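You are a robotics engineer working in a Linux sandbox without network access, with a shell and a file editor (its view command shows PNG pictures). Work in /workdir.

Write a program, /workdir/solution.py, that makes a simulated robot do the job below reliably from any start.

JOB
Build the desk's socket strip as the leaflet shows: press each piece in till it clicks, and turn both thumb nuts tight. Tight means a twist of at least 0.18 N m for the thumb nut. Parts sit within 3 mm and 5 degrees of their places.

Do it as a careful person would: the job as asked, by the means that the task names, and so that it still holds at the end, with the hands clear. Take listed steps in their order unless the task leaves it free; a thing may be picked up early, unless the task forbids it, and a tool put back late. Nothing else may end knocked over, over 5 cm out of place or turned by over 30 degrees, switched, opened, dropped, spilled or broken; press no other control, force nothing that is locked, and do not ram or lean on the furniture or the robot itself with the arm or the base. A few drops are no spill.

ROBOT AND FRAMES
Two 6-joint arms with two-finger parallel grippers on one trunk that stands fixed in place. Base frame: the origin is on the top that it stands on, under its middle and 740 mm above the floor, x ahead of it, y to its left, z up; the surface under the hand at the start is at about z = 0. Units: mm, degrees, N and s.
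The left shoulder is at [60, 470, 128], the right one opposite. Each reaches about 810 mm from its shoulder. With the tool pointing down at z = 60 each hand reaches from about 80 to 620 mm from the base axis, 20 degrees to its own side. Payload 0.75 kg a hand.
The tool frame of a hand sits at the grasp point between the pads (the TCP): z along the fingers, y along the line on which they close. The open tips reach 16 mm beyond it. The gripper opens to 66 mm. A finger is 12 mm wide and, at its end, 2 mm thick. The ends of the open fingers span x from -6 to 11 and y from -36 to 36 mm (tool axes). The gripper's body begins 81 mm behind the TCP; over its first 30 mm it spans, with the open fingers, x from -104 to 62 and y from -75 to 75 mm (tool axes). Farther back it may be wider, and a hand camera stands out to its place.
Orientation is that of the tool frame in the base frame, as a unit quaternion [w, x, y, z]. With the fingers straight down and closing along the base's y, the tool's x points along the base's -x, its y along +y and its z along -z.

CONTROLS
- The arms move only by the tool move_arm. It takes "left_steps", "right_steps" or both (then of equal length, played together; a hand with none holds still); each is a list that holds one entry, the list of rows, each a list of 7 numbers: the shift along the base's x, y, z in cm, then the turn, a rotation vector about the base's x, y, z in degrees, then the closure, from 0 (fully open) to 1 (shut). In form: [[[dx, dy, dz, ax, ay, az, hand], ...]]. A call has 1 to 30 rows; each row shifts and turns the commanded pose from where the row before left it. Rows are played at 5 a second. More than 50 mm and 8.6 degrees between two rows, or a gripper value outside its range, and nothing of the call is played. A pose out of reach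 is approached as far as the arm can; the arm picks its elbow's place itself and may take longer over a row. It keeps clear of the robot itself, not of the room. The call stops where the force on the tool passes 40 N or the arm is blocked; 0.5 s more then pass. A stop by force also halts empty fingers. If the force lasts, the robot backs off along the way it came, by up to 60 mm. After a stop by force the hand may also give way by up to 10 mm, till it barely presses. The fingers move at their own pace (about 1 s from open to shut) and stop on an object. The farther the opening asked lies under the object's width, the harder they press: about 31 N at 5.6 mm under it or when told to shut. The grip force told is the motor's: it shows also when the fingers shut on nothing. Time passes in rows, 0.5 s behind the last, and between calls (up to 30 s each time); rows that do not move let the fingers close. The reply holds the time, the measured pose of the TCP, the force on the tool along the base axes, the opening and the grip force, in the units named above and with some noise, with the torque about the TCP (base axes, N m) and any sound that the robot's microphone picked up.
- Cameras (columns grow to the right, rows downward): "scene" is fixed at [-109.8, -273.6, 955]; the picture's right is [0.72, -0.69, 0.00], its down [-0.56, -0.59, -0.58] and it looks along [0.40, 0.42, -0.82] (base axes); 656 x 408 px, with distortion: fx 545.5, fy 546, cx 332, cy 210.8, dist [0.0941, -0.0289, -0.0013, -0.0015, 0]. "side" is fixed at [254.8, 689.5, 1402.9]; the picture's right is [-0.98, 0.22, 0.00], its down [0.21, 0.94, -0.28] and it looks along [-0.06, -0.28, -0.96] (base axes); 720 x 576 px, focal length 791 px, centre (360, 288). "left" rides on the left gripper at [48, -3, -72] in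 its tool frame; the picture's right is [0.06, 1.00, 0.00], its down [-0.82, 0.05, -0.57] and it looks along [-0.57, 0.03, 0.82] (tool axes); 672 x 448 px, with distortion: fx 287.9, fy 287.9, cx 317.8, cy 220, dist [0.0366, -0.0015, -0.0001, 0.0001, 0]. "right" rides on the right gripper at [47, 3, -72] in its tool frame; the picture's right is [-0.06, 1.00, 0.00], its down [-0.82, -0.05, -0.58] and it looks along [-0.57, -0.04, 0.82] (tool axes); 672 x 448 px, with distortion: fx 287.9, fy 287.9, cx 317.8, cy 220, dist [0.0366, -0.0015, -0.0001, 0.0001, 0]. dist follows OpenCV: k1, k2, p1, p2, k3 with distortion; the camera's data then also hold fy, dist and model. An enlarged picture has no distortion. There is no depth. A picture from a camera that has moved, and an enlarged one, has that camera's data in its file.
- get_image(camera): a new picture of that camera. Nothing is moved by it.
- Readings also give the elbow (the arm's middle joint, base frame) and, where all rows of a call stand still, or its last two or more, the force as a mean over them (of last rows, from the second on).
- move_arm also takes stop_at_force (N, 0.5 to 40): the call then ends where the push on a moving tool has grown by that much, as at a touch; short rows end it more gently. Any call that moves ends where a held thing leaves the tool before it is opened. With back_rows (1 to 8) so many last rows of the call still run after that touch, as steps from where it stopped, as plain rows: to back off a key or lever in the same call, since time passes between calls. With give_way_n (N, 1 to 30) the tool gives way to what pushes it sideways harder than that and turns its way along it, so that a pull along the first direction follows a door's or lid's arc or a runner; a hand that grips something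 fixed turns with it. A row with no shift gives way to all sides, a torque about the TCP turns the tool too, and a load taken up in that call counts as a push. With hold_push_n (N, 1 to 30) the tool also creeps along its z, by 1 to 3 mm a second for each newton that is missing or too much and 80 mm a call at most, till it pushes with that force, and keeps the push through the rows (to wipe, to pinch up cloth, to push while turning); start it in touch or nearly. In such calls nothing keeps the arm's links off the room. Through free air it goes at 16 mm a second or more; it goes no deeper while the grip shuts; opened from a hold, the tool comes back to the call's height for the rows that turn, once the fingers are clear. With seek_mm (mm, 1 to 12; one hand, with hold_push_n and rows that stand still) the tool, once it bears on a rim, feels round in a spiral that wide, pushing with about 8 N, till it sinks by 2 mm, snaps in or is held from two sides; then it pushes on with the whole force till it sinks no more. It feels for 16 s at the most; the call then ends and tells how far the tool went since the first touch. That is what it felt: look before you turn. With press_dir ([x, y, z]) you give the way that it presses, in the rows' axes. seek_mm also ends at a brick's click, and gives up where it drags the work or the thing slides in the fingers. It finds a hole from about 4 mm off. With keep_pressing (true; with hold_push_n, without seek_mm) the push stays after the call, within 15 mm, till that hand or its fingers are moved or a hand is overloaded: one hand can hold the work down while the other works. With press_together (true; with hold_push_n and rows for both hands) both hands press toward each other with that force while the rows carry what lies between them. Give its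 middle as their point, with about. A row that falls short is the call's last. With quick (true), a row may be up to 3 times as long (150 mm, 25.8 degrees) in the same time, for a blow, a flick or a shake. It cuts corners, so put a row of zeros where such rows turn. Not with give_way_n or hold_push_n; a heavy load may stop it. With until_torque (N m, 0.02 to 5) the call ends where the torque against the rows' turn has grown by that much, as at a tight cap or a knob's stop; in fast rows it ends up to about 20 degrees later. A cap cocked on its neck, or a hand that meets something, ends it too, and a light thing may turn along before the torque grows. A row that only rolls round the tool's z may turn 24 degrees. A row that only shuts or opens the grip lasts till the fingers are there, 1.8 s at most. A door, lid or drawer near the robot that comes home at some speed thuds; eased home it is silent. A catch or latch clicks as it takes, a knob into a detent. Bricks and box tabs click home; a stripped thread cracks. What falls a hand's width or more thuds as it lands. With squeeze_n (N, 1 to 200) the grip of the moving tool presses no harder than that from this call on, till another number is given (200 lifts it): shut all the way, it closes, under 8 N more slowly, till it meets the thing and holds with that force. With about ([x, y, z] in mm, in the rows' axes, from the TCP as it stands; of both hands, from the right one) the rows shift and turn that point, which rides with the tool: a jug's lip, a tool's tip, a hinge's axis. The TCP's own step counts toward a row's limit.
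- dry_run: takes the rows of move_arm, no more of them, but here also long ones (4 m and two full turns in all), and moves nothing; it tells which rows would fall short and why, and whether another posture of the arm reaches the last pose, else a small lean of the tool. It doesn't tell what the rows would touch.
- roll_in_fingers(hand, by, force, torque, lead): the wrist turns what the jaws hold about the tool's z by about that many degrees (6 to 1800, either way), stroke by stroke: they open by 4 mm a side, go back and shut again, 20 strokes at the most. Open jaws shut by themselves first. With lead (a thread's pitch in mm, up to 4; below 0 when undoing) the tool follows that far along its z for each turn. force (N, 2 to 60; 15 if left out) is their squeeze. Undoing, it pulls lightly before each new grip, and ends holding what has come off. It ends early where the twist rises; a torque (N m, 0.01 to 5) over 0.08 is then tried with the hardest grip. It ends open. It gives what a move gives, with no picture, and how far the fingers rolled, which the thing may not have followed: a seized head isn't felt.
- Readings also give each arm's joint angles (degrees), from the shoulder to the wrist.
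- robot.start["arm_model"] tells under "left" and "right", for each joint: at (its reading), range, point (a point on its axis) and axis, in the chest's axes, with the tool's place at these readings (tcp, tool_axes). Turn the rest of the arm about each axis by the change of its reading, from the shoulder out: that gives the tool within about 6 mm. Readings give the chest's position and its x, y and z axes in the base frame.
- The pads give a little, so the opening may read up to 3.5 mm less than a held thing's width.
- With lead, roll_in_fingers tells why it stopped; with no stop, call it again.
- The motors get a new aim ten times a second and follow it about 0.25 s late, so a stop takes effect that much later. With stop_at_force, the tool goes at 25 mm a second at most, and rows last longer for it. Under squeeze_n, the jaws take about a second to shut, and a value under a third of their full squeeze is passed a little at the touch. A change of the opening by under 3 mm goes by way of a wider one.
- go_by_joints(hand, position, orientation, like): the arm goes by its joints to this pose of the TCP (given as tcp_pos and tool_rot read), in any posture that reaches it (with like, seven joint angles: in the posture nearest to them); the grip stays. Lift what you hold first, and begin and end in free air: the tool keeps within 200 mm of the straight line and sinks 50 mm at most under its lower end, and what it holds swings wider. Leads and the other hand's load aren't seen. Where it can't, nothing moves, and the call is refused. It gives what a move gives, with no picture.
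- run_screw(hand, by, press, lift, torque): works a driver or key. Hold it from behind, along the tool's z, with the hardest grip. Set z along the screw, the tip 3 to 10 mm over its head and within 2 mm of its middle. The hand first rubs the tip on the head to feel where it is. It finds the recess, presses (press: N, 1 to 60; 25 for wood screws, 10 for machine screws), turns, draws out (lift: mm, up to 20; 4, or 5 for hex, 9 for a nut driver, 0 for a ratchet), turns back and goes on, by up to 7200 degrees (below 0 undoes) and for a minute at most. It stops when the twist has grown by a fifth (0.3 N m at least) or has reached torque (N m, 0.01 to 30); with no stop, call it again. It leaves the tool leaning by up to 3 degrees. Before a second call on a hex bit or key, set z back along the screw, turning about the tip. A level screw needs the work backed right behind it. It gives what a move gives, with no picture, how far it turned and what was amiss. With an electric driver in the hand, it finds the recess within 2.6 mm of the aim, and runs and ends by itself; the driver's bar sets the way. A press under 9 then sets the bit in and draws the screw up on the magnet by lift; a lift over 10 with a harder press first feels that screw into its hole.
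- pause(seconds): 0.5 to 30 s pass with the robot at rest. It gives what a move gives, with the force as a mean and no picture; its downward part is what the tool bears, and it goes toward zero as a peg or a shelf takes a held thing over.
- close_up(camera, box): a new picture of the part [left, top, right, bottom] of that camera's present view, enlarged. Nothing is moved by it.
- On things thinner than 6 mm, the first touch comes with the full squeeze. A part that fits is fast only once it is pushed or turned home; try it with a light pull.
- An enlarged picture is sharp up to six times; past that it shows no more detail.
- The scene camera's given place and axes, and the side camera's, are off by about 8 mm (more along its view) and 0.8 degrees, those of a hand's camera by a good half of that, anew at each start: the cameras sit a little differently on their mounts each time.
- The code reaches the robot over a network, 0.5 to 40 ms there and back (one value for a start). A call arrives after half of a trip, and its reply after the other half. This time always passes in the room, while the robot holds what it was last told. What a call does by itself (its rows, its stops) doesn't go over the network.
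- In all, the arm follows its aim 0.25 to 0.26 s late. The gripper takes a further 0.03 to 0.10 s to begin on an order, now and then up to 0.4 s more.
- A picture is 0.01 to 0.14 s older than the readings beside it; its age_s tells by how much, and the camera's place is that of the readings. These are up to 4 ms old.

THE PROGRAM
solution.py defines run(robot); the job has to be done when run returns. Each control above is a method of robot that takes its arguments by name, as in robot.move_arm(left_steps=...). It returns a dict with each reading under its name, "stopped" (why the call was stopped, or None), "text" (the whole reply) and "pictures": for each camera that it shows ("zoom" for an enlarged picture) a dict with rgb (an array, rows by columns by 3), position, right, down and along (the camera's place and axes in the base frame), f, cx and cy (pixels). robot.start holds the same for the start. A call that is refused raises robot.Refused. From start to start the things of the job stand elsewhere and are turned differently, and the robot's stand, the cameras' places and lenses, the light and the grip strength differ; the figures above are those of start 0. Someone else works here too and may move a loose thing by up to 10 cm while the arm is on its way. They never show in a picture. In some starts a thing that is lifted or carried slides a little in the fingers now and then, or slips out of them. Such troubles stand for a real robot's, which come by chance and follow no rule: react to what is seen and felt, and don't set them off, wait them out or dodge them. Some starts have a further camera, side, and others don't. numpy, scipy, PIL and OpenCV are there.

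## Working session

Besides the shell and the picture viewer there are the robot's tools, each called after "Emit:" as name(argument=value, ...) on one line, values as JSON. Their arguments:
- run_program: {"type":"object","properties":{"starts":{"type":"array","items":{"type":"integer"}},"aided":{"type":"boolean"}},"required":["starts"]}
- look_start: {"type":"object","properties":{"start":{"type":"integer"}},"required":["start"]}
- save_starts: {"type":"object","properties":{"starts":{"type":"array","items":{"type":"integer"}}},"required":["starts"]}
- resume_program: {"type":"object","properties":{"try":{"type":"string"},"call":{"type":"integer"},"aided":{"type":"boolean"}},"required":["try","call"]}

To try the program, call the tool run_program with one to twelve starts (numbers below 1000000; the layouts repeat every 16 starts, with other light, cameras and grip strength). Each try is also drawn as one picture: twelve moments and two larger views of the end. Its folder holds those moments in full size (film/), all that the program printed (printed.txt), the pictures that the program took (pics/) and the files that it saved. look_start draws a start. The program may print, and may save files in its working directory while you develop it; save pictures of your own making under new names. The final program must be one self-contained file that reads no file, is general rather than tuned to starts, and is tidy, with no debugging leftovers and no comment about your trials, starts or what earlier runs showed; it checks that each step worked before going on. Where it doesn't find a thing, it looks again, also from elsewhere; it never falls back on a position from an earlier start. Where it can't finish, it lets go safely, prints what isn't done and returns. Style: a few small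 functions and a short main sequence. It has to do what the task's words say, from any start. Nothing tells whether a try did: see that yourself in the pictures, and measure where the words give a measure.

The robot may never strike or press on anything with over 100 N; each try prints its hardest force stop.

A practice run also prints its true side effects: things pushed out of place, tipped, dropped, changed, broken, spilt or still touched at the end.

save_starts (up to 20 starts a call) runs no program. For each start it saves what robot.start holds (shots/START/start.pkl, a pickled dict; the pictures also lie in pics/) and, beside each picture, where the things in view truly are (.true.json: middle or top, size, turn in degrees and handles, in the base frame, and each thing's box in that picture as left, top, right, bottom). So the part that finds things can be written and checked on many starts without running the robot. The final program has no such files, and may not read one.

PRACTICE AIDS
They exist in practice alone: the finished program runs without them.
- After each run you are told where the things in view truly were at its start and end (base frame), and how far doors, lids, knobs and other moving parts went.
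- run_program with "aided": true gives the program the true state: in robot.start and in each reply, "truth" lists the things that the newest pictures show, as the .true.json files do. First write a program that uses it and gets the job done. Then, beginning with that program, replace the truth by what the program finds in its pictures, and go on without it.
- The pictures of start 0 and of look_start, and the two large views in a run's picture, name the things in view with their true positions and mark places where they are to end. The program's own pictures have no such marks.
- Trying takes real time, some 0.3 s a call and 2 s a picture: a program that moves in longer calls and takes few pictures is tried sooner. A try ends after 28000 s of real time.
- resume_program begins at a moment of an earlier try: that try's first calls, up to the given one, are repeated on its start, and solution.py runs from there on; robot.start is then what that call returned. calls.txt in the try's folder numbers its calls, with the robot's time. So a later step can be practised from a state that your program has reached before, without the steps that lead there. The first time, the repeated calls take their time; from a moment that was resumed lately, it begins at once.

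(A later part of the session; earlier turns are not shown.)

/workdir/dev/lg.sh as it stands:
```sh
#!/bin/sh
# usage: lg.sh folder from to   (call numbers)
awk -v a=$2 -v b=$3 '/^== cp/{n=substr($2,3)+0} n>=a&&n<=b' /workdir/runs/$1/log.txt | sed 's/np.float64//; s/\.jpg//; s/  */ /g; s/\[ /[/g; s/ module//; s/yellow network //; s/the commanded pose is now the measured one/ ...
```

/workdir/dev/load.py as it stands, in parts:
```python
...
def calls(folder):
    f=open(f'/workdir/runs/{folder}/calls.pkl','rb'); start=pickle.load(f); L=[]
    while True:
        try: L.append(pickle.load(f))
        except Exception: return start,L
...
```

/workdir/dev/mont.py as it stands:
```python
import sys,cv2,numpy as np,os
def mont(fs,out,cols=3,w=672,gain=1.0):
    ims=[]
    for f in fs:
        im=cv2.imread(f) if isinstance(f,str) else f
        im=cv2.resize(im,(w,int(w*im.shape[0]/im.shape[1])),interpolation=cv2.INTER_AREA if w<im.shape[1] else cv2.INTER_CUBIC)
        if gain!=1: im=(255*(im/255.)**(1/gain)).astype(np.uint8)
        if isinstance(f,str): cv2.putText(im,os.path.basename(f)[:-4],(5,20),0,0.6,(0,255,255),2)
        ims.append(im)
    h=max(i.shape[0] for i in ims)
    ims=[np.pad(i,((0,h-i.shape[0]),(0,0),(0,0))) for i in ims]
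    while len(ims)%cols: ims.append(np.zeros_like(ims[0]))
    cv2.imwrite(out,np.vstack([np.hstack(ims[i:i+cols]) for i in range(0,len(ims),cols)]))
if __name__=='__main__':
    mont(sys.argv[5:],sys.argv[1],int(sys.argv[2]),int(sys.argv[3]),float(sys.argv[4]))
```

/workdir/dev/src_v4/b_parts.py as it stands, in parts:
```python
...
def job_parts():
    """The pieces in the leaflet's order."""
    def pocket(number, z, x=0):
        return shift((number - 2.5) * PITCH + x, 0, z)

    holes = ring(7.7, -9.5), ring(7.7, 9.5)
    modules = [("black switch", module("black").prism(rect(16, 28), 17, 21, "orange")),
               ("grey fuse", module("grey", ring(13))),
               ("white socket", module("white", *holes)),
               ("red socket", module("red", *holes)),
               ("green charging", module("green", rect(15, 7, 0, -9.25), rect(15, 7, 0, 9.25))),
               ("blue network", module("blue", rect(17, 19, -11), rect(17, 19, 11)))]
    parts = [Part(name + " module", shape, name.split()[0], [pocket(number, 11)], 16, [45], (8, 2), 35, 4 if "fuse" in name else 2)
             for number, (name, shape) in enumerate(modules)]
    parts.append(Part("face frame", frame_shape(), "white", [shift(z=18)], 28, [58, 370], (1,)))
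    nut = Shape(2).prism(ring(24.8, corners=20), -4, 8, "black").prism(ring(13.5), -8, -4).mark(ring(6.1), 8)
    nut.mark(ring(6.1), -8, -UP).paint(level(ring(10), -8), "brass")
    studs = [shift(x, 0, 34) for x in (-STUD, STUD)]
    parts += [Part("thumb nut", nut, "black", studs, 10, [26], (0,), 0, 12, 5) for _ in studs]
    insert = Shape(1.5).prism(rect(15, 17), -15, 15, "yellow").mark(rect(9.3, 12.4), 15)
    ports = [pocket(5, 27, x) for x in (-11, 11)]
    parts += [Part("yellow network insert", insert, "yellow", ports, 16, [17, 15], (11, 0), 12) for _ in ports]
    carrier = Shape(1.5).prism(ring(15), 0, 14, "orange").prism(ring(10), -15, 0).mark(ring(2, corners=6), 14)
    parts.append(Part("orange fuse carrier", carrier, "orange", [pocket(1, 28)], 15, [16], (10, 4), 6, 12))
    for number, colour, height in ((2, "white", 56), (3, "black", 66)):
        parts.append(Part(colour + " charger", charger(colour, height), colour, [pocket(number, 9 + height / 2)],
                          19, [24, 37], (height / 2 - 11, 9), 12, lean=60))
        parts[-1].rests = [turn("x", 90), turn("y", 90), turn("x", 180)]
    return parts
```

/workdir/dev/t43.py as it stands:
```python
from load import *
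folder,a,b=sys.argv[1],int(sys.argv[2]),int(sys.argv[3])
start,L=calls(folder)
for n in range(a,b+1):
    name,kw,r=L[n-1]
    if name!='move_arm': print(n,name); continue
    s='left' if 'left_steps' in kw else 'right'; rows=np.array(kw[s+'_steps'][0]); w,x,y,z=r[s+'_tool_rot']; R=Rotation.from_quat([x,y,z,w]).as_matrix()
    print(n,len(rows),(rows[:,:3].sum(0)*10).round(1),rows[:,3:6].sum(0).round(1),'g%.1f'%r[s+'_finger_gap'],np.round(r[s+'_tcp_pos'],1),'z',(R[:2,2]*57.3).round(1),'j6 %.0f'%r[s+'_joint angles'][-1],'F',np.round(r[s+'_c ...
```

```bash
cd /workdir && for s in 24 36; do echo "#### $s"; awk '/^== .*orange fuse carrier$/{f=1} /^== .*white charger$/{f=0} f||/find orange/' runs/024_start$s/log.txt | sed 's/np.float64//; s/  */ /g; s/orange fuse carrier/fuse/g' | cut -c1-150 | head -48; done
```

```text
#### 24
 find fuse [ 420. -163.4 15. ] yaw 15 tilt 0
== cp637 cpu=150 fuse
 fetch #637 t=1015.3 fuse [ 422.1 -162.7 15. ] yaw 15 tilt 0
 f640_191.jpg fuse s0.41 c0.95 sh0.94 m0.9 [-0.3 6.9 1.8 0.1 -0.6 1.1]
!! #640 Trouble('the fuse is not where it was')
 recover #640 t=1038.3 right
== cp642 cpu=163 fuse
 search #642 t=1041.0 fuse [ 422.1 -162.7 15. ] yaw 15 tilt 0 MISSING
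 find fuse [ 421.8 -163.2 15.1] yaw 14 tilt 0
== cp649 cpu=164 fuse
 fetch #649 t=1061.6 fuse [ 421.8 -163.2 15.1] yaw 14 tilt 0
 f652_192.jpg fuse s0.42 c0.94 sh0.96 m1.1 [1.5 6.7 0.7 0. 0. 1.1]
!! #652 Trouble('the fuse is not where it was')
 recover #652 t=1082.4 right
== cp654 cpu=175 fuse
 search #654 t=1085.1 fuse [ 421.8 -163.2 15.1] yaw 14 tilt 0 MISSING
 find fuse [ 421.8 -163.2 15.1] yaw 14 tilt 0 MISSING
 find fuse [ 421.8 -163.2 15.1] yaw 14 tilt 0 MISSING
!! #685 Trouble('the fuse was not found')
 recover #685 t=1153.5 left
== cp686 cpu=180 fuse
 search #686 t=1155.5 fuse [ 421.8 -163.2 15.1] yaw 14 tilt 0 MISSING
 find fuse [ 420.3 -164.5 15. ] yaw 0 tilt 0
 study True fuse [ 422.5 -158.6 20.3] yaw -115 tilt 9 12.3
== cp699 cpu=199 fuse
 fetch #699 t=1201.6 fuse [ 422.5 -158.6 20.3] yaw -115 tilt 9
 f702_193.jpg fuse s0.64 c0.99 sh0.87 m3.3 [-0. -0.1 1.3 0.1 -0.4 -1.3]
 f702_194.jpg fuse s0.25 c0.95 sh0.85 m-0.3 [ 3.8 -1.4 0.8 0.3 -0.2 -1.4]
 f702_195.jpg block s0.81 c1.00 sh0.39 m4.5 [-0.1 1.2 -1.6 0.2 0. 0.1]
 f704_196.jpg fuse s0.61 c0.99 sh0.88 m2.7 [-0.8 0.9 2.1 -0.4 -0.5 0.8]
 f704_197.jpg fuse s0.28 c0.95 sh0.87 m-0.2 [ 5.5 -0.7 0.5 0.2 -0.4 -0.8]
 -> [('right', 'width', (16.0), 'gap', 14.6, 'lean', 8)]
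== cp709 cpu=212 fuse
 f710_198.jpg fuse s0.61 c0.87 sh0.98 m2.8 [ 1.2 0.1 -2.2 -0.6 1.4 0. ]
 set_down #710 t=1237.3 right
 f712_199.jpg fuse s0.66 c0.73 sh0.94 m2.7 [ 0. 0.7 -0.9 0.3 0. -0.3]
== cp715 cpu=224 fuse
 fetch #715 t=1259.4 fuse [150. 30. 15.] yaw -60 tilt 0
 f719_200.jpg fuse s0.70 c0.96 sh1.00 m3.9 [-1.6 -5.9 -0.1 -0.2 0. 0.5]
 f719_201.jpg fuse s0.30 c1.00 sh1.00 m-0.0 [-6.1 -8.7 0.7 -0.7 -0.1 -0. ]
 f721_202.jpg fuse s0.67 c0.96 sh1.00 m3.3 [ 0.5 0.4 1.9 0.5 -0.4 4.3]
 f721_203.jpg fuse s0.27 c0.74 sh1.00 m-1.5 [-2.8 -1. 2.2 -0.5 -0.2 2.6]
 -> [('left', 'width', (16.0), 'gap', 14.3, 'lean', 1)]
== cp724 cpu=229 fuse
 f725_204.jpg fuse s0.68 c0.92 sh0.89 m3.1 [-0.6 -1.8 -0.3 -1.1 0.3 -0.1]
 line_up #725 t=1281.3 left
 f727_205.jpg fuse s0.66 c0.87 sh0.85 m2.9 [-0.4 -0.4 0.7 -0.3 -0.4 -0. ]
 f727_206.jpg trough s0.78 c0.92 sh0.23 m9.5 [-0.6 0.9 0.6 0.3 -0.1 -0.3]
#### 36
 find fuse [ 482.6 -166. 15. ] yaw 23 tilt 0
== cp609 cpu=152 fuse
 fetch #609 t=985.6 fuse [ 483.2 -164.9 15. ] yaw 23 tilt 0
 f612_195.jpg fuse s0.64 c0.99 sh1.00 m3.3 [-0.7 1.4 -2.8 0.2 -0.2 1.1]
 f612_196.jpg block s0.85 c1.00 sh0.17 m2.9 [-1.2 -1.2 2.4 -0.1 1.2 0.8]
 f614_197.jpg fuse s0.69 c1.00 sh1.00 m4.0 [-1.2 0.1 1.1 0.4 0.4 1.2]
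 -> [('right', 'width', (16.0), 'gap', 14.5, 'lean', 9)]
== cp618 cpu=163 fuse
 f619_198.jpg fuse s0.77 c0.84 sh0.85 m3.9 [ 2.3 1.1 -0.1 0.8 -1.1 0.1]
 set_down #619 t=1012.3 right
 f621_199.jpg fuse s0.78 c0.92 sh0.84 m4.4 [-0.1 -0.3 0.2 -0.4 -0.1 0.1]
== cp624 cpu=174 fuse
 fetch #624 t=1033.8 fuse [120. 90. 15.] yaw 90 tilt 0
 f627_200.jpg fuse s0.05 c0.00 sh1.00 m-6.6 [ 12.7 -12.2 0.6 -0.1 -0.2 0.2]
!! #627 Trouble('the fuse is not where it was')
 recover #627 t=1045.6 left
== cp629 cpu=176 fuse
 search #629 t=1048.3 fuse [120. 90. 15.] yaw 90 tilt 0 MISSING
 find fuse [120. 90. 15.] yaw 90 tilt 0 MISSING
 find fuse [134. -21.2 15. ] yaw -0 tilt 0
== cp662 cpu=181 fuse
 fetch #662 t=1125.3 fuse [134. -21.2 15. ] yaw -0 tilt 0
 f664_201.jpg fuse s0.37 c0.98 sh1.00 m0.6 [-6.6 -1.9 -1.8 0.3 -0.5 1.3]
!! #664 Trouble('the fuse is not where it was')
 recover #664 t=1133.8 left
== cp666 cpu=185 fuse
 search #666 t=1136.5 fuse [134. -21.2 15. ] yaw -0 tilt 0 MISSING
 find fuse [129.4 -18.9 14.9] yaw 14 tilt 0
== cp673 cpu=186 fuse
 fetch #673 t=1150.6 fuse [129.4 -18.9 14.9] yaw 14 tilt 0
 f675_202.jpg fuse s0.33 c0.76 sh1.00 m-0.6 [ 3. 4.1 -0.8 0.7 -0. -4.3]
!! #675 Trouble('the fuse is not where it was')
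 recover #675 t=1158.0 left
== cp677 cpu=189 fuse
 search #677 t=1160.7 fuse [129.4 -18.9 14.9] yaw 14 tilt 0 MISSING
 find fuse [129.4 -18.9 14.9] yaw 14 tilt 0 MISSING
 find fuse [129.4 -18.9 14.9] yaw 14 tilt 0 MISSING
!! #709 Trouble('the fuse was not found')
 recover #709 t=1230.2 left
== cp710 cpu=193 fuse
 search #710 t=1231.8 fuse [129.4 -18.9 14.9] yaw 14 tilt 0 MISSING
 find fuse [136.3 -19.2 6.8] yaw 18 tilt 93
 study True fuse [136.1 -20.7 7.5] yaw -82 tilt 90 13.2
== cp723 cpu=220 fuse
 fetch #723 t=1278.7 fuse [136.1 -20.7 7.5] yaw -82 tilt 90
 -> []
== cp723 cpu=220 fuse
 search #723 t=1278.7 fuse [136.1 -20.7 7.5] yaw -82 tilt 90 MISSING
```

```bash
cd /workdir && dev/lg.sh 024_start36 723 810 | grep -v "^ f[0-9]" | head -40; cd dev; python3 t43.py 024_start16 156 160 | cut -c1-260; python3 - <<'E'
import pickle
f=open('/workdir/runs/024_start16/calls.pkl','rb'); pickle.load(f)
for n in range(1,159):
    name,kw,r=pickle.load(f)
print(r['text']); print(kw)
E
```

```text
== cp723 cpu=220 orange fuse carrier
 fetch #723 t=1278.7 orange fuse carrier [136.1 -20.7 7.5] yaw -82 tilt 90
 -> []
== cp723 cpu=220 orange fuse carrier
 search #723 t=1278.7 orange fuse carrier [136.1 -20.7 7.5] yaw -82 tilt 90 MISSING
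 find orange fuse carrier [137.2 -19.7 7.6] yaw -85 tilt 90
 study True orange fuse carrier [137. -19.6 7.6] yaw -83 tilt 90 12.2
== cp737 cpu=254 orange fuse carrier
 fetch #737 t=1343.5 orange fuse carrier [137. -19.6 7.6] yaw -83 tilt 90
 -> [('left', 'width', (16.0), 'gap', 13.8, 'lean', 1)]
== cp745 cpu=267 orange fuse carrier
 set_down #746 t=1383.6 left
== cp752 cpu=279 orange fuse carrier
 fetch #752 t=1409.5 orange fuse carrier [420. 510. 7.6] yaw 180 tilt 90
 -> [('left', 'width', (16.0), 'gap', 14.1, 'lean', 40)]
== cp771 cpu=291 orange fuse carrier
 set_down #772 t=1444.3 left
== cp777 cpu=303 orange fuse carrier
 fetch #777 t=1467.3 orange fuse carrier [420. 510. 15.] yaw 180 tilt 0
 -> [('left', 'width', (16.0), 'gap', 15.1, 'lean', 1)]
== cp787 cpu=306 orange fuse carrier
 line_up #788 t=1485.5 left
 -> (array([0.4, 0.2, 18. , 0.4, -0.2, -0.2]), 'lean', 1)
 press_in #796 t=1495.5 left
 #799 {'hold_push_n': 5} t: 1500.7 | mean force: [-1.01, -0.34, 4.43] | finger_gap: 15.1
 #801 {'hold_push_n': 15, 'seek_mm': 3} t: 1506.3 | mean force: [-1.45, 1.5, 9.85] | finger_gap: 15.1 | went: [0.3, -0.4, -5.5] | heard: snap | stopped in row 13: sank
 -> (array([1. , 0.8, -2.8, 0.1, 0. , -0.1]), 'clicks', 9)
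== cp804 cpu=310 orange fuse carrier
 height_in_seat #804 t=1511.5 orange fuse carrier [229.8 238.7 40. ] yaw 151 tilt 0
 -> ('sits', 'orange fuse carrier', (-0.1), array([-0. , 0. , -0.1, 0.2, 0. , 0.4]))
== cp805 cpu=311 white charger
 fetch #805 t=1511.5 white charger [439.5 6.4 9.4] yaw -28 tilt 90
 -> [('left', 'width', (37.0), 'gap', 35.9, 'lean', 20)]
156 20 [-67.8 239.3 -12.9] [-16.7   7.5 -10.4] g58.5 [224.  500.9  81.1] z [ -4.  -15.3] j6 -137 F [-1  0  2] T [-0.04  0.07 -0.04] 
157 close_up
158 6 [ -1.1   1.9 -43.1] [-0.3  0.6 -0.6] g58.5 [222.4 502.4  51.4] z [ -5. -16.] j6 -140 F [0 0 2] T [-0.03  0.1  -0.03] 
159 2 [0. 0. 0.] [0. 0. 0.] g58.5 [222.2 502.3  51.1] z [ -5. -16.] j6 -140 F [-1  0  1] T [-0.02  0.09 -0.02] 
160 5 [ 1.1  2.4 47.5] [ 0.9 -0.5  0.5] g58.5 [221.  502.1  91.2] z [ -5.7 -16.1] j6 -137 F [ 1  0 -3] T [-0.01 -0.08 -0.01] 
t: 276.8
left_tcp_pos: [222.4, 502.4, 51.4]
left_tool_rot: [0.086, 0.789, 0.597, -0.12]
left_contact_force: [0.2, 0.4, 2.2]
left_wrist_torque: [-0.03, 0.1, -0.03]
left_finger_gap: 58.5
left_finger_force: 0.0
left_joint angles: [-26.1, -17.3, 0.0, 146.5, 13.7, 63.3, -139.5]
left_elbow: [33.2, 455.3, 431.7]
left hand out of reach, approached as far as the arm can: row 4 (row 4: the arm would meet the robot's body; short by 4.0 mm and 0.0 degrees)
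right_tcp_pos: [306.6, -471.8, 261.3]
right_tool_rot: [0.009, 0.002, 1.0, -0.004]
right_contact_force: [-0.5, 0.5, -0.1]
right_wrist_torque: [0.03, -0.02, 0.01]
right_finger_gap: 66.0
right_finger_force: 0.1
right_joint angles: [-0.1, -21.6, 0.0, 105.5, -0.4, 95.2, 0.0]
right_elbow: [6.6, -471.5, 429.2]
left joints allow a turn about the tool's z of: [30.0, -210.0]
chest position: [0.1, -0.0, 128.1]
chest axes: [[1.0, 0.0, 0.0], [0.0, 1.0, 0.0], [0.0, 0.0, 1.0]]
{'left_steps': [[[-0.044683863668475966, 0.07389467769118596, -0.8288137445379874, -0.08295073830868807, 0.23886256714508516, -0.119658862595973, 0.10606060606060608], [-0.04148315536138512, 0.0718428383262335, -0.827263320019668, -0.0856525541778883, 0.23478470370129578, -0.12687837332603077, 0.10606060606060608], [-0.03860310432912968, 0.07186998988457276, -0.8259485751034532, -0.08815634097505758, 0.23121226913880322, -0.12623835172324718, 0.10606060606060608], [0.003903768480807912, -0.01408128338812844, -0.9163036778456501, -0.038016804991912526, -0.04658068229881584, -0.12483402378004327, 0.10606060606060608], [0.007299311724855784, -0.014575265811697592, -0.9148446472918152, -0.04107187653715481, -0.04989674357453793, -0.12481428891327738, 0.10606060606060608], [0.0, 0.0, 0.0, 0.0, 0.0, 0.0, 0.10606060606060608]]]}
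```

```bash
cd /workdir && awk '/^== .*thumb nut$/{f=1} /^== .*insert$/{f=0} f||/find thumb/' runs/024_start47/log.txt | sed 's/np.float64//; s/  */ /g' | grep -v "#.*until\|trough s\|stroke\|grip_nut\|height\|sits" | cut -c1-150 | head -70
```

```text
 find thumb nut [ 210.4 -134. 8. ] yaw 23 tilt 0
 find thumb nut [ 304.4 -212.9 8. ] yaw 7 tilt 0
== cp319 cpu=114 thumb nut
 fetch #319 t=467.4 thumb nut [ 211.5 -135.1 8. ] yaw 23 tilt 0
 f322_106.jpg thumb nut s0.76 c0.96 sh1.00 m4.2 [ 1.6 7.2 0.2 0.1 0.2 -0.7]
 f322_107.jpg block s0.89 c0.91 sh0.36 m5.0 [ 1. 3.6 0.6 -0.5 -0.2 0.1]
 f322_108.jpg yellow network insert s0.60 c0.50 sh0.66 m0.9 [-1.9 0.7 -0.6 0.1 -0.1 2.5]
 f322_109.jpg yellow network insert s0.77 c0.53 sh0.76 m2.1 [-3.2 1.6 -1.2 0.1 -0.1 3.5]
 f324_110.jpg thumb nut s0.43 c0.92 sh1.00 m1.3 [ 0.4 0.1 -0.1 0.1 -0. 2.3]
!! #324 Trouble('the thumb nut is not where it was')
 recover #324 t=479.5 right
== cp326 cpu=115 thumb nut
 search #326 t=482.2 thumb nut [ 210.5 -133.3 8. ] yaw 22 tilt 0 MISSING
 find thumb nut [ 210.4 -130.2 7.9] yaw 16 tilt 0
== cp332 cpu=117 thumb nut
 fetch #332 t=497.2 thumb nut [ 210.4 -130.2 7.9] yaw 16 tilt 0
 f334_111.jpg thumb nut s0.72 c1.00 sh1.00 m4.1 [-0.1 -1.2 0.3 0.2 -0.1 -3.7]
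 f334_112.jpg block s0.97 c0.98 sh0.15 m3.8 [-0.1 3.1 0.4 -0.1 -0.1 0.2]
 f336_113.jpg thumb nut s0.52 c0.97 sh1.00 m2.2 [0.3 0.4 0.1 0.1 0.2 3.8]
 -> [('right', 'width', (26.0), 'gap', 24.6, 'lean', 1)]
== cp343 cpu=118 thumb nut
 f344_114.jpg thumb nut s0.66 c0.99 sh0.98 m3.6 [ 0. 0.2 -0.8 -1.1 1.3 0.2]
 line_up #344 t=512.4 right
 f346_115.jpg thumb nut s0.65 c1.00 sh0.98 m3.5 [ 0.1 -0. -0. -0.1 0.4 0.1]
 f348_117.jpg thumb nut s0.66 c1.00 sh0.98 m3.6 [-0. 0.1 -0.2 0.4 -0.6 0.3]
 f361_119.jpg thumb nut s0.63 c1.00 sh0.98 m3.3 [ 0.5 0.2 -0.9 1.3 -1.6 0.1]
 -> (array([-0. , 0.1, 11.4, -0.3, -0.2, -0.1]), 'lean', 1)
 press_in #364 t=530.0 right
 #368 {'hold_push_n': 5} t: 536.0 | mean force: [1.29, 1.77, 7.26] | finger_gap: 24.5
 f370_121.jpg thumb nut s0.64 c1.00 sh0.93 m3.3 [ 1.1 0.9 -0.2 1.5 -2.2 0. ]
 -> (array([-1.5, 2.2, 2.5, 2.5, 1.6, 0.1]), 'clicks', 0)
 f373_124.jpg thumb nut s0.74 c1.00 sh1.00 m4.2 [ 0.4 0.3 4.6 0.4 -0.2 0. ]
== cp373 cpu=122 thumb nut
 tighten #373 t=542.8 thumb nut [307.8 -53.6 52.3] yaw 5 tilt 1
 f377_126.jpg thumb nut s0.74 c1.00 sh1.00 m4.2 [-0.4 -0.5 5.3 0.7 -0.2 -0.1]
 -> (0, array([293.7, 114. ]))
 f386_128.jpg thumb nut s0.75 c1.00 sh1.00 m4.3 [-0.2 -0.4 5. 0.5 0. 0. ]
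 -> (0, array([293.6, 114. ]))
 f397_130.jpg thumb nut s0.77 c1.00 sh1.00 m4.5 [-0.5 -0.5 3.9 0.4 0. -0.1]
 -> (0, array([293.4, 113.8]))
 f412_132.jpg thumb nut s0.70 c1.00 sh1.00 m4.0 [-0.3 -0.4 4.2 0.5 -0.5 0.2]
 -> (0, array([293.3, 113.8]))
 f421_134.jpg thumb nut s0.80 c1.00 sh1.00 m4.6 [-0.8 -0.6 2.3 0. -0.6 -0.1]
 -> (0, array([293.2, 113.6]))
 f435_136.jpg thumb nut s0.77 c1.00 sh1.00 m4.5 [ 0. -0.2 0.9 0.4 0.4 0.1]
 -> (0, array([296.7, 113.2]))
 f451_138.jpg thumb nut s0.79 c1.00 sh0.90 m4.8 [-0.1 -0.3 -0.5 0.2 0.3 0.1]
 -> (0, array([296.5, 113.2]))
 f459_140.jpg thumb nut s0.77 c1.00 sh0.89 m4.6 [-0. -0.1 -1.5 0.6 0.2 0.2]
 -> (0, array([296.3, 112.9]))
 f468_142.jpg thumb nut s0.75 c1.00 sh0.89 m4.5 [-0. 0. -2.2 0.5 0.1 -0. ]
 -> ((0.37), array([296.2, 112.8]))
 f486_144.jpg thumb nut s0.84 c1.00 sh0.90 m5.0 [ 0.5 -0.4 -1.4 -0.2 -0.6 0.1]
== cp486 cpu=130 thumb nut
 fetch #486 t=728.0 thumb nut [ 303.7 -214.4 8. ] yaw 7 tilt 0
 f488_145.jpg thumb nut s0.74 c1.00 sh1.00 m4.2 [-0.2 6. -0.3 0.1 -0.1 -1.4]
 f488_146.jpg block s0.92 c0.84 sh0.77 m7.2 [-0.5 -0.2 0.4 -0.2 -0.1 -0.3]
 f490_147.jpg thumb nut s0.44 c1.00 sh1.00 m1.6 [ 0.1 0. -0.4 -0.1 -0.1 1.4]
!! #490 Trouble('the thumb nut is not where it was')
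 recover #490 t=745.5 right
== cp492 cpu=142 thumb nut
 search #492 t=748.1 thumb nut [ 303.6 -210.1 7.9] yaw 6 tilt 0 MISSING
 find thumb nut [ 302.4 -208.8 7.9] yaw 15 tilt 0
== cp498 cpu=143 thumb nut
 fetch #498 t=762.2 thumb nut [ 302.4 -208.8 7.9] yaw 15 tilt 0
 f500_148.jpg thumb nut s0.82 c1.00 sh1.00 m5.1 [ 1. -0.2 -0.3 -0. 0.1 2.7]
 f500_149.jpg block s0.93 c0.92 sh0.38 m5.2 [-0. 0.5 1.3 0.3 0.1 -0.2]
 f502_150.jpg thumb nut s0.54 c1.00 sh1.00 m2.5 [-0. 0. 0. -0.2 0.1 2. ]
 -> [('right', 'width', (26.0), 'gap', 24.2, 'lean', 1)]
== cp506 cpu=154 thumb nut
```

```bash
cd /workdir && dev/lg.sh 024_start47 506 560 | grep -v "^ f[0-9]" | head -24;  python3 dev/mont.py v/a.png 3 600 1.0 runs/024_start47/f324_110.jpg runs/024_start47/f490_147.jpg runs/024_start47/f322_106.jpg runs/024_start36/f627_200.jpg runs/024_start36/f664_201.jpg runs/024_start24/f640_191.jpg
```

```text
== cp506 cpu=154 thumb nut
 set_down #507 t=782.5 right
== cp512 cpu=164 thumb nut
 fetch #512 t=802.5 thumb nut [150. -60. 8.] yaw -60 tilt 0
!! #517 Trouble('the thumb nut is not where it was')
 recover #517 t=814.6 left
== cp519 cpu=164 thumb nut
 search #519 t=817.2 thumb nut [148.2 -62. 8. ] yaw -59 tilt 0 MISSING
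 find thumb nut [147.1 -65.2 7.9] yaw 1 tilt 0
== cp525 cpu=165 thumb nut
 fetch #525 t=829.6 thumb nut [147.1 -65.2 7.9] yaw 1 tilt 0
 -> [('left', 'width', (26.0), 'gap', 24.4, 'lean', 1)]
== cp540 cpu=166 thumb nut
 line_up #541 t=854.3 left
 -> (array([0.2, 0.3, 12.6, -0.3, -0.3, -0.1]), 'lean', 1)
 press_in #552 t=865.4 left
 #557 {'hold_push_n': 5} t: 872.5 | mean force: [-1.42, 0.84, 5.85] | finger_gap: 24.3
 -> (array([-0.6, -0.2, 4.5, -5.2, -5.6, 0.2]), 'clicks', 6)
 height_in_seat #561 t=878.7 thumb nut [283.4 280.1 53.8] yaw 64 tilt 8
 -> ('sits', 'thumb nut', (4.6), array([0.5, -1.2, 4.6, 1.3, -0.7, 0. ]))
```

View /workdir/v/a.png

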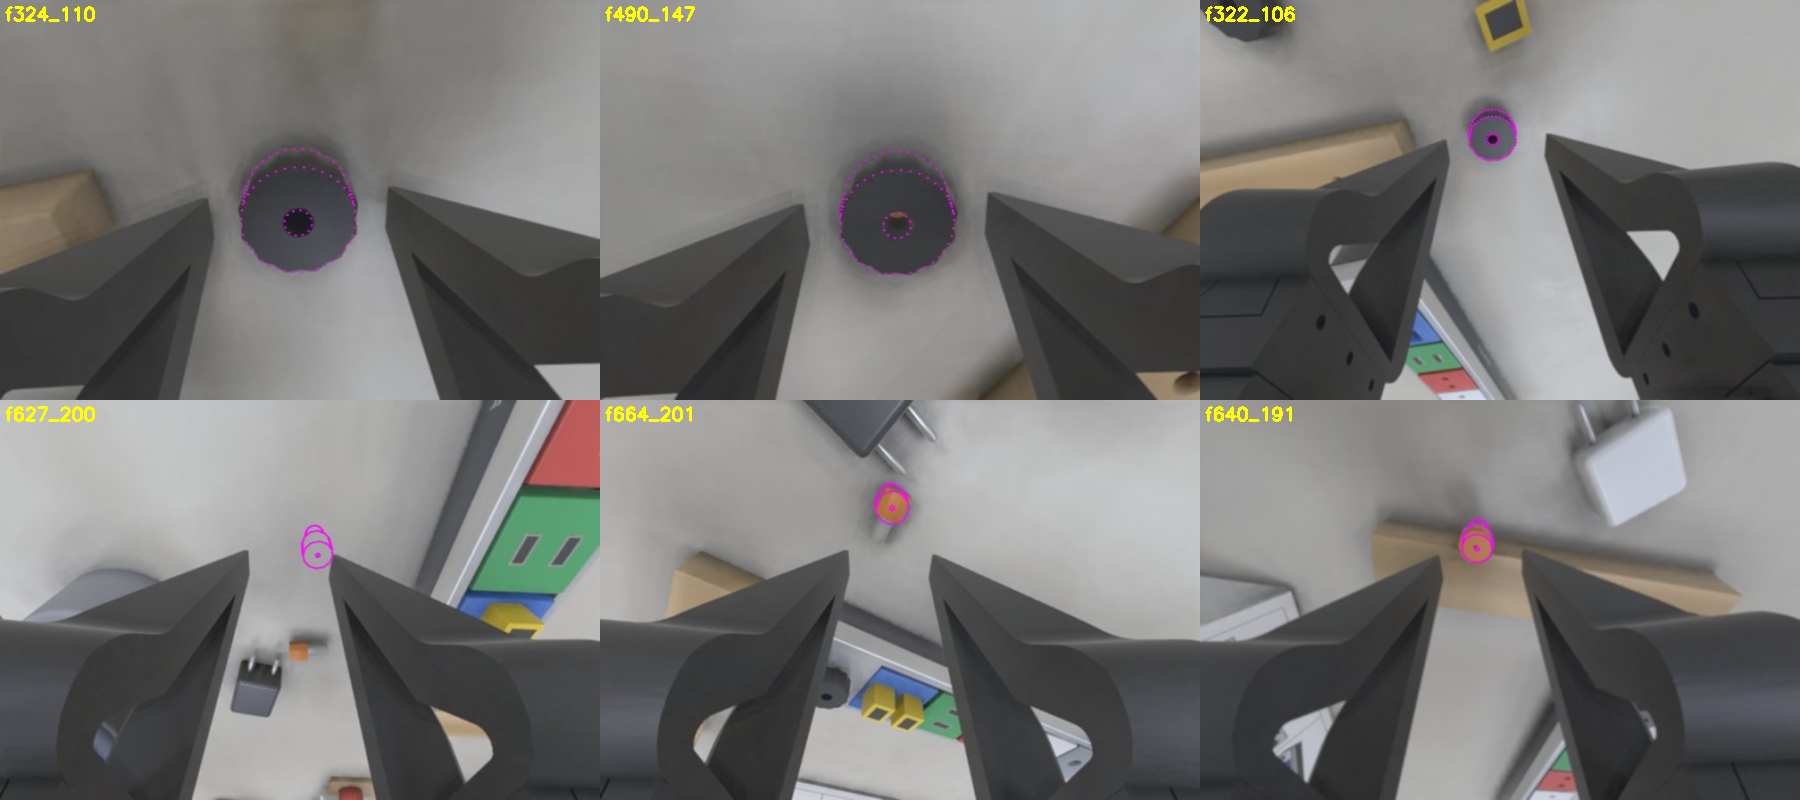

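```bash
cd /workdir/dev; python3 t43.py 024_start36 619 626 | cut -c1-200; echo; python3 t43.py 024_start24 710 716 | cut -c1-200; echo; python3 t43.py 024_start36 772 778 | cut -c1-200; cat cpl.py replay.py | head -70; cat t43.py
```

```text
619 close_up
620 26 [-358.5  250.   -31. ] [ 0.4  1.1 65.3] g14.5 [122.6  81.2  69. ] z [-3.8  7.9] j6 -8 F [0 2 1] T [-0.07  0.   -0.01] 
621 close_up
622 8 [ -0.2   0.2 -31.4] [-0.7 -1.  -1.2] g14.5 [122.7  81.2  39.8] z [-2.9  7.4] j6 -6 F [ 0  0 10] T [-0.17  0.03  0.01] 
623 2 [0. 0. 0.] [0. 0. 0.] g24.2 [122.5  81.2  37.9] z [-2.8  7.4] j6 -6 F [1 1 0] T [-0.12  0.06  0.02] 
624 5 [ 0.2  1.2 68.6] [ 2.3 -0.3  0.3] g24.2 [121.5  79.6  76.5] z [-3.   6.6] j6 -6 F [ 0  1 -2] T [ 0.06 -0.02 -0.02] 
625 25 [ 176.8 -547.7  157.7] [ -7.3   7.6 -88.5] g24.2 [ 302.8 -463.7  261.7] z [-2.5  2.9] j6 1 F [4 1 1] T [-0.02 -0.1  -0.01] 
626 20 [-191.6 -384.6 -183.6] [ -1.6   1.2 -91.8] g30.0 [116.1  87.6  79.1] z [ 0.6 -0.5] j6 -10 F [-1  0  1] T [ 0.1  -0.03  0.  ] 

710 close_up
711 22 [-276.2  191.   -38. ] [-7.3 -2.8 54.2] g14.6 [150.6  31.1  68.3] z [-0.8  1.5] j6 23 F [0 0 1] T [-0.07  0.03  0.02] 
712 close_up
713 8 [ -2.3  -2.1 -30.2] [-0.8 -0.1  0.4] g14.6 [149.1  28.5  40.3] z [-0.8  1.1] j6 23 F [-1  0  1] T [-0.08  0.02 -0.03] 
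714 2 [0. 0. 0.] [0. 0. 0.] g23.5 [149.2  28.4  39.5] z [-0.8  1. ] j6 23 F [0 0 0] T [-0.07 -0.01  0.01] 
715 5 [ 0.1  1.8 65.7] [ 2.2 -0.3  0.2] g23.5 [149.2  26.8  80. ] z [-0.7  0.4] j6 23 F [ 0  0 -2] T [ 0.08 -0.03  0.  ] 
716 23 [ 153.7 -495.2  158.1] [ -1.4   1.6 -60.1] g23.5 [ 306.  -463.2  259.9] z [-0.5  1.5] j6 4 F [3 0 0] T [-0.02 -0.04  0.  ] 

772 close_up
773 29 [ 15.8 -33.   10.3] [ 87.3  -1.5 -26.3] g14.0 [426.8 494.6  66.6] z [ 2.7 45. ] j6 133 F [0 0 1] T [0.04 0.04 0.07] 
774 close_up
775 8 [ -0.7  -5.6 -29.7] [ 7.2 -0.8  0.2] g14.0 [425.  490.2  37.8] z [ 3.  49.3] j6 142 F [-2  1  4] T [-0.01  0.09  0.06] 
776 2 [0. 0. 0.] [0. 0. 0.] g24.0 [425.2 489.7  35.6] z [ 3.1 49.2] j6 142 F [0 1 1] T [0.02 0.03 0.01] 
777 5 [ 0.6 -0.6 55.4] [-0.6 -1.5  0.5] g24.0 [423.4 490.1  77.6] z [ 2.6 49.4] j6 136 F [ 0  0 -3] T [-0.03 -0.05 -0.06] 
778 30 [-1.  18.  39.8] [-64.   56.7 -93.6] g30.1 [422.4 505.6 116.6] z [-1.   1.8] j6 -35 F [-1 -1 -1] T [ 0.04  0.08 -0.01] 
# loads a checkpoint into the current source
from load import *
import load
def restore(folder,cp):
    G=load.__dict__; src=open('/workdir/dev/dbg.py').read()
    a=src.index('def object_of'); b=src.index('def checkpoint'); c=src.index('def patch'); d=src.index('_run, _Scene')
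    G['CUR']={'robot':None}; exec(src[a:b]+src[c:d],G)
    sc=G['object_of'](pickle.load(open(f'/workdir/runs/{folder}/cp{cp}.pkl','rb')),{}); G['patch'](sc); sc.fixtures[0]=(robot_shape(),np.eye(4)); return sc
# replays a recorded try from a checkpoint through that try's own program; hook(G,name,view,shape,guesses,doubt,fit,n) sees each locate
import sys,os,pickle; sys.path.insert(0,'/workdir/dev'); from load import calls,unpack
def replay(folder,cp,end,hook):
    os.makedirs('/tmp/w',exist_ok=True); os.chdir('/tmp/w'); G={}
    exec(compile(open(f'/workdir/runs/{folder}/solution.py').read(),'solution.py','exec'),G)
    first=int(G['RESUME'].split('cp')[-1][:-4]) if G['RESUME'] else 0
    G['RESUME']=f'/workdir/runs/{folder}/cp{cp}.pkl'; G['checkpoint']=lambda s:None; G['show']=lambda *a:None; G['print']=lambda *a,**k:None
    class R:
        class Refused(Exception): pass
        def __init__(s): s.start,s.L=calls(folder); s.n=cp
        def __getattr__(s,name):
            def c(**kw):
                if s.n>=end or s.n-first>=len(s.L): raise SystemExit
                assert s.L[s.n-first][0]==name,(s.n,name); s.n+=1
                return unpack(s.L[s.n-1-first][2])
            return c
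    r=R(); inner=G['locate']
    def locate(view,shape,guesses,doubt,tries=3):
        f=inner(view,shape,guesses,doubt,tries)
        who=[t.name for t in G['CUR']['scene'].things if t.shape is shape]
        if who: hook(G,who[0],view,shape,guesses,doubt,f,r.n)
        return f
    G['locate']=locate
    try: G['run'](r)
    except SystemExit: pass
    return G
from load import *
folder,a,b=sys.argv[1],int(sys.argv[2]),int(sys.argv[3])
start,L=calls(folder)
for n in range(a,b+1):
    name,kw,r=L[n-1]
    if name!='move_arm': print(n,name); continue
    s='left' if 'left_steps' in kw else 'right'; rows=np.array(kw[s+'_steps'][0]); w,x,y,z=r[s+'_tool_rot']; R=Rotation.from_quat([x,y,z,w]).as_matrix()
    print(n,len(rows),(rows[:,:3].sum(0)*10).round(1),rows[:,3:6].sum(0).round(1),'g%.1f'%r[s+'_finger_gap'],np.round(r[s+'_tcp_pos'],1),'z',(R[:2,2]*57.3).round(1),'j6 %.0f'%r[s+'_joint angles'][-1],'F',np.round(r[s+'_contact_force']).astype(int),'T',np.round(r[s+'_wrist_torque'],2),r.get('heard','') or '')
```

```bash
cd /workdir && grep -n -B12 -A12 'no clear way' runs/024_start47/log.txt | sed 's/np.float64//; s/  */ /g' | cut -c1-170; grep -n -B14 -A8 'did not go in' runs/024_start47/log.txt | sed 's/np.float64//; s/  */ /g' | cut -c1-190
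```

```text
635- -> (array([ 0.2, 0.4, 3.8, 1.4, -0.2, -0.5]), 'clicks', 8)
636-== cp901 cpu=272 white charger
637- push_home #901 t=1500.2 white charger [291.1 134.6 55.5] yaw 93 tilt 1
638- f904_265.jpg trough s0.70 c0.83 sh0.49 m9.6 [ 0.2 0.2 1.3 0.1 0.2 -0.5]
639- #908 {'hold_push_n': 8} t: 1515.6 | mean force: [-0.3, 0.51, 9.21] | finger_gap: 12.0
640- #910 {'hold_push_n': 24} t: 1521.7 | mean force: [-2.61, 4.63, 22.81] | finger_gap: 12.1 | heard: snap
641- height_in_seat #912 t=1525.8 white charger [291.1 134.6 55.5] yaw 93 tilt 1
642- f913_266.jpg trough s0.68 c0.86 sh0.55 m10.3 [-0.1 0.1 0.6 0. -0. -0. ]
643- f913_267.jpg white charger s0.68 c1.00 sh0.74 m3.8 [-0.4 -1.1 -0.3 -0.3 -0.1 0.3]
644- -> ('sits', 'white charger', (-0.3), array([ 1.1, -0.5, -0.3, 0.1, -0.3, 0.3]))
645-== cp913 cpu=275 black charger
646- fetch #913 t=1525.8 black charger [ 536.9 -248. 9.4] yaw 33 tilt 90
647:!! #914 Trouble('there is no clear way for the right hand')
648- recover #914 t=1531.7 right
649-== cp915 cpu=276 black charger
650- fetch #915 t=1533.8 black charger [ 536.9 -248. 9.4] yaw 33 tilt 90
651- f917_268.jpg black charger s0.85 c0.84 sh1.00 m4.6 [-10.1 13.8 -2.2 0.8 0.7 0.4]
652- f917_269.jpg black charger s0.37 c0.85 sh1.00 m0.2 [-1.2 5.7 -2.5 -0.6 -0.1 3.9]
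653- -> []
654-== cp917 cpu=276 black charger
655- fetch #917 t=1540.7 black charger [ 528.3 -236.2 9.4] yaw 33 tilt 90
656- f920_270.jpg black charger s0.86 c0.63 sh1.00 m5.2 [-0.3 0.6 -0.8 0.6 0.5 -0.2]
657- f920_271.jpg black charger s0.28 c0.78 sh1.00 m-1.3 [ 8.2 -4.2 0.2 0.4 0. -5. ]
658- f922_272.jpg black charger s0.74 c0.28 sh1.00 m2.2 [-0.4 0.3 0.8 0.5 0.3 0.1]
659- f922_273.jpg black charger s0.31 c0.32 sh1.00 m-2.9 [ 5.6 0.3 -0.7 -0.7 0.6 -2.4]
169- f227_73.jpg blue network module s0.57 c0.86 sh0.97 m3.3 [-0.4 0.8 -0.6 0.1 0.8 0.1]
170- line_up #227 t=362.8 left
171- f229_74.jpg blue network module s0.69 c0.93 sh1.00 m5.4 [ 0.3 1.1 0.7 0.3 -0.4 -0.5]
172- f229_75.jpg trough s0.96 c0.80 sh0.08 m3.9 [ 0.7 0.2 2.8 0.2 -0. 0.1]
173- f231_76.jpg blue network module s0.69 c0.93 sh0.98 m5.4 [-0.1 -0.2 -0.2 -0.1 -0. -0.1]
174- f231_77.jpg trough s0.75 c0.99 sh0.08 m3.3 [-0.2 -3.5 0.7 0.4 0. 0.2]
175- f234_78.jpg blue network module s0.69 c0.91 sh0.99 m5.3 [-0. 0.1 0.2 -0.1 0.3 -0. ]
176- f234_79.jpg trough s0.73 c1.00 sh0.08 m3.4 [-0.3 0.1 0. 0.1 0. 0.2]
177- -> (array([ 0.2, 0.8, 14.9, -0. , 0. , 0. ]), 'lean', 9)
178- press_in #246 t=381.0 left
179- #259 {'hold_push_n': 5} t: 393.6 | mean force: [0.08, 15.45, 6.76] | finger_gap: 44.3
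180- #261 {'hold_push_n': 15, 'seek_mm': 3} t: 399.6 | mean force: [0.9, 6.9, 6.93] | finger_gap: 44.3 | went: [-6.5, -7.6, 0.1]
181- f263_80.jpg blue network module s0.68 c0.92 sh1.00 m5.2 [ 0.5 0.2 0.4 -0.2 -0.7 -0.1]
182- f263_81.jpg trough s0.80 c0.86 sh0.07 m3.3 [ 0.2 2.3 0.6 0.1 -0.1 -0.1]
183:!! #263 Trouble('the blue network module did not go in')
184- recover #263 t=402.2 left
185-== cp265 cpu=105 blue network module
186- f266_82.jpg blue network module s0.66 c0.90 sh1.00 m4.9 [-0.1 -0.3 -0.8 0.4 0. 0. ]
187- line_up #266 t=405.3 left
188- f268_83.jpg blue network module s0.69 c0.91 sh1.00 m5.4 [-0.1 0.4 0.4 -0.2 -0. 0.1]
189- f268_84.jpg trough s0.91 c0.98 sh0.06 m3.4 [ 0.6 0.5 2.4 0.2 0.3 -0.3]
190- f270_85.jpg blue network module s0.69 c0.91 sh0.98 m5.4 [-0.2 -0.4 -0.3 -0.2 -0. -0.1]
191- f270_86.jpg trough s0.96 c0.92 sh0.07 m4.8 [-0. 0.1 0.2 0.3 0. -0. ]
```

```bash
cd /workdir && grep -v "^     f\|#.*hold_push\|#.*until\|stroke\|grip_nut\|height\|sits" runs/024_start33/log.txt | sed 's/np.float64//; s/  */ /g' | awk '/^!!/{c=14} c-->0' | cut -c1-150
```

```text
!! #39 Trouble('the left arm was stopped: stopped in row 5 (left hand): the held thing left the tool; the commanded pose is now the measured one')
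 recover #39 t=107.8 left
== cp42 cpu=73 black switch module
 search #42 t=111.4 black switch module [ 71.4 227.4 20. ] yaw 120 tilt 1 MISSING
 find black switch module [ 70.5 227.9 14.2] yaw 119 tilt 1
 study True black switch module [ 71.1 226.8 17.1] yaw 119 tilt 0 20.5
== cp54 cpu=271 black switch module
 fetch #54 t=172.1 black switch module [ 71.1 226.8 17.1] yaw 119 tilt 0
 -> [('left', 'width', (45.0), 'gap', 44.0, 'lean', 1)]
== cp63 cpu=273 black switch module
 line_up #64 t=219.8 left
 -> (array([ 0. , -0.2, 16.7, 0. , 0.2, 0.1]), 'lean', 0)
 press_in #76 t=232.5 left
 -> (array([ 0. , -0.1, -1.5, 0.4, 0.3, -0. ]), 'clicks', 1)
!! #612 Trouble('the right arm was stopped: stopped in row 9 (right hand): the held thing left the tool; the commanded pose is now the measured one')
 recover #612 t=1038.3 right
== cp615 cpu=353 yellow network insert
 search #615 t=1041.8 yellow network insert [ 204.6 -114.3 12. ] yaw 19 tilt 2 MISSING
 find yellow network insert [ 185.2 -124.8 5.3] yaw 8 tilt 0
 study True yellow network insert [ 189. -123.3 12.6] yaw 7 tilt 0 21.1
== cp628 cpu=509 yellow network insert
 fetch #628 t=1104.2 yellow network insert [ 189. -123.3 12.6] yaw 7 tilt 0
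 -> [('right', 'width', (17.0), 'gap', 15.8, 'lean', 1)]
== cp637 cpu=510 yellow network insert
 line_up #638 t=1146.1 right
 -> (array([ 0.4, -0.3, 17.4, 0. , 0.1, 0. ]), 'lean', 1)
 press_in #659 t=1169.1 right
 -> (array([ 0.4, -1.3, -0.8, 0.7, -0.2, -0.7]), 'clicks', 1)
!! #806 Trouble('the fingers did not close on the white charger')
 recover #806 t=1410.8 right
== cp809 cpu=551 white charger
 fetch #809 t=1415.7 white charger [ 436.5 -244.3 9.6] yaw 109 tilt 90
 -> []
== cp811 cpu=556 white charger
 fetch #811 t=1421.0 white charger [ 429.8 -232.4 9.6] yaw 97 tilt 90
 -> []
== cp811 cpu=556 white charger
 search #811 t=1421.0 white charger [ 429.8 -232.4 9.6] yaw 97 tilt 90 MISSING
 find white charger [ 433.6 -235.7 8.1] yaw -80 tilt 73
 study True white charger [ 438.4 -238. 11.6] yaw -174 tilt 91 10.7
== cp824 cpu=716 white charger
 fetch #824 t=1485.6 white charger [ 438.4 -238. 11.6] yaw -174 tilt 91
!! #875 Trouble('the left arm was stopped: stopped in row 12 (left hand): the held thing left the tool; the commanded pose is now the measured one')
 recover #875 t=1612.1 left
== cp877 cpu=726 black charger
 search #877 t=1614.1 black charger [221.2 -5.9 20. ] yaw 173 tilt 88 MISSING
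 find black charger [224. 19.5 9.4] yaw 155 tilt 90
 study True black charger [223.6 19.1 9.5] yaw 156 tilt 90 12.9
== cp890 cpu=877 black charger
 fetch #890 t=1676.7 black charger [223.6 19.1 9.5] yaw 156 tilt 90
 -> [('left', 'width', (37.0), 'gap', 34.3, 'lean', 10)]
== cp899 cpu=884 black charger
 set_down #900 t=1722.8 left
 #901 t: 1728.7 | finger_gap: 0.0 | stopped in row 1: the held thing left the tool
!! #901 Trouble('the left arm was stopped: stopped in row 1 (left hand): the held thing left the tool; the commanded pose is now the measured one')
 recover #901 t=1728.7 left
== cp904 cpu=889 black charger
 search #904 t=1732.2 black charger [223.1 19.3 20. ] yaw 157 tilt 92 MISSING
 find black charger [207.1 16. 9.5] yaw 161 tilt 90
 study True black charger [206.5 16.9 9.5] yaw 161 tilt 90 14.2
== cp917 cpu=1048 black charger
 fetch #917 t=1793.3 black charger [206.5 16.9 9.5] yaw 161 tilt 90
 -> [('left', 'width', (37.0), 'gap', 36.0, 'lean', 29)]
== cp925 cpu=1050 black charger
 line_up #926 t=1838.8 left
 -> (array([ 0. , -0.4, 21.5, 0.4, -0.1, 0. ]), 'lean', 60)
 press_in #937 t=1854.6 left
 -> (array([-0.1, 1.6, -2. , 1.4, -0.4, -0.2]), 'clicks', 8)
```

```bash
cd /workdir && dev/lg.sh 024_start33 790 860 | cut -c1-130 | head -64; ls runs/024_start33/f80*.jpg runs/024_start33/s82*.jpg
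```

```text
== cp809 cpu=551 white charger
 fetch #809 t=1415.7 white charger [436.5 -244.3 9.6] yaw 109 tilt 90
 f811_229 white charger s0.50 c1.00 sh1.00 m1.4 [-6.7 12.3 1.4 0.1 -0.1 -12.6]
 f811_230 white charger s0.41 c1.00 sh1.00 m0.8 [-4.8 6.2 -0.5 -0. -0.1 -12.2]
 -> []
== cp811 cpu=556 white charger
 fetch #811 t=1421.0 white charger [429.8 -232.4 9.6] yaw 97 tilt 90
 -> []
== cp811 cpu=556 white charger
 search #811 t=1421.0 white charger [429.8 -232.4 9.6] yaw 97 tilt 90 MISSING
 find white charger [433.6 -235.7 8.1] yaw -80 tilt 73
 study True white charger [438.4 -238. 11.6] yaw -174 tilt 91 10.7
== cp824 cpu=716 white charger
 fetch #824 t=1485.6 white charger [438.4 -238. 11.6] yaw -174 tilt 91
 f827_231 white charger s0.79 c0.56 sh0.99 m3.6 [0.3 0.2 0.4 -0.3 0.1 -0.7]
 f827_232 white charger s0.43 c0.60 sh0.80 m-0.3 [-5.4 4.9 -2.6 0.4 -0. -0.8]
 f827_233 white charger s0.70 c0.58 sh0.89 m1.8 [-1.5 19.1 0.2 0.1 -0. -0.6]
 f827_234 white charger s0.17 c0.48 sh0.99 m-3.5 [6. 2.9 1.3 -0.1 -0.3 -4.3]
 f829_235 white charger s0.86 c0.56 sh1.00 m4.3 [1. -0.8 0.5 0. 0.1 -0.1]
 f829_236 white charger s0.29 c0.23 sh1.00 m-3.1 [2.8 4.5 -1.1 -0. -0.1 -8.4]
 f829_237 white charger s0.49 c0.58 sh1.00 m-0.3 [-1.1 16.3 0.3 0.8 0.1 1. ]
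 f829_238 white charger s0.19 c0.14 sh1.00 m-5.2 [-5.6 10.7 0.2 0.1 -0.2 -0.1]
 -> [('right', 'width', (37.0), 'gap', 36.0, 'lean', 41)]
== cp833 cpu=718 white charger
 f834_239 white charger s0.73 c0.41 sh1.00 m2.2 [-0.2 1.9 3.2 0.4 -0.2 0.8]
 line_up #834 t=1535.5 right
 f837_240 white charger s0.82 c0.94 sh1.00 m5.4 [-0.7 0.1 -1.9 0.5 -0. -0.1]
 f837_241 trough s0.81 c0.88 sh0.23 m9.8 [0.2 0.6 -0.6 -0.3 -0.4 -0.3]
 f839_242 white charger s0.82 c0.94 sh1.00 m5.5 [0. -0.1 0. -0.1 0. -0.1]
 f839_243 trough s0.81 c0.88 sh0.25 m10.9 [0.4 0.1 -0.1 0. -0.2 -0. ]
 f852_244 white charger s0.80 c0.93 sh0.99 m5.2 [-0.1 0.2 0.3 -0.3 0. -0. ]
 f852_245 trough s0.80 c0.86 sh0.27 m10.5 [-0.1 0.2 0.1 0. -0.2 0. ]
 -> (array([-0.3, 0.3, 14.8, 0.3, -0.3, 0.2]), 'lean', 50)
 press_in #855 t=1563.4 right
 #856 {'hold_push_n': 5} t: 1566.9 | mean force: [-0.11, 6.38, 3.69] | finger_gap: 36.0
 #858 {'hold_push_n': 15, 'seek_mm': 3} t: 1580.6 | mean force: [-0.34, 0.53, 8.87] | finger_gap: 36.0 | went: [1.7, -1.3, -7.9] |
 -> (array([-0. , 3. , -0.5, 2.9, 2.8, 0.8]), 'clicks', 3)
runs/024_start33/s824_0.jpg
runs/024_start33/s824_1.jpg
runs/024_start33/s824_2.jpgls: cannot access 'runs/024_start33/f80*.jpg': No such file or directory
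```

```bash
cd /workdir && dev/lg.sh 024_start33 785 808 | cut -c1-130 | tail -14; ls runs/024_start33/ | grep "^f7[89]"; python3 dev/mont.py v/a.png 3 600 1.0 $(ls runs/024_start33/f79*.jpg | tail -4 | sed -n '1p;3p') runs/024_start33/f811_229.jpg runs/024_start33/s824_0.jpg runs/024_start33/s824_1.jpg runs/024_start33/f827_231.jpg
```

```text
 -> ('sits', 'orange fuse carrier', (0.1), array([0.1, -0.1, 0.1, -0.2, -0.4, -0.2]))
== cp786 cpu=543 white charger
 fetch #786 t=1376.8 white charger [440.4 -254.6 9.5] yaw 109 tilt 90
 f789_223 white charger s0.52 c1.00 sh0.98 m1.7 [-5.1 11.8 4. 0.2 0.3 -0.2]
 f789_224 white charger s0.43 c1.00 sh1.00 m1.2 [-2.7 5.5 -2.5 0.2 -0.2 -0.2]
 -> []
== cp789 cpu=547 white charger
 fetch #789 t=1389.4 white charger [436.6 -244.6 9.6] yaw 109 tilt 90
 f791_225 white charger s0.53 c1.00 sh1.00 m2.5 [0.1 0.7 0.9 -0. -0.2 0.5]
 f791_226 white charger s0.37 c1.00 sh1.00 m0.7 [3.4 -4.3 -0.1 -0. -0. 0.8]
 f793_227 white charger s0.60 c1.00 sh1.00 m3.4 [-0.1 0. -0.4 0.2 0.1 0.2]
 f793_228 white charger s0.37 c1.00 sh1.00 m0.7 [0.1 6. -0.9 0.1 -0.1 0.1]
!! #806 Trouble('the fingers did not close on the white charger')
 recover #806 t=1410.8 right
f786_221.jpg
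f786_222.jpg
f789_223.jpg
f789_224.jpg
f791_225.jpg
f791_226.jpg
f793_227.jpg
f793_228.jpg
```

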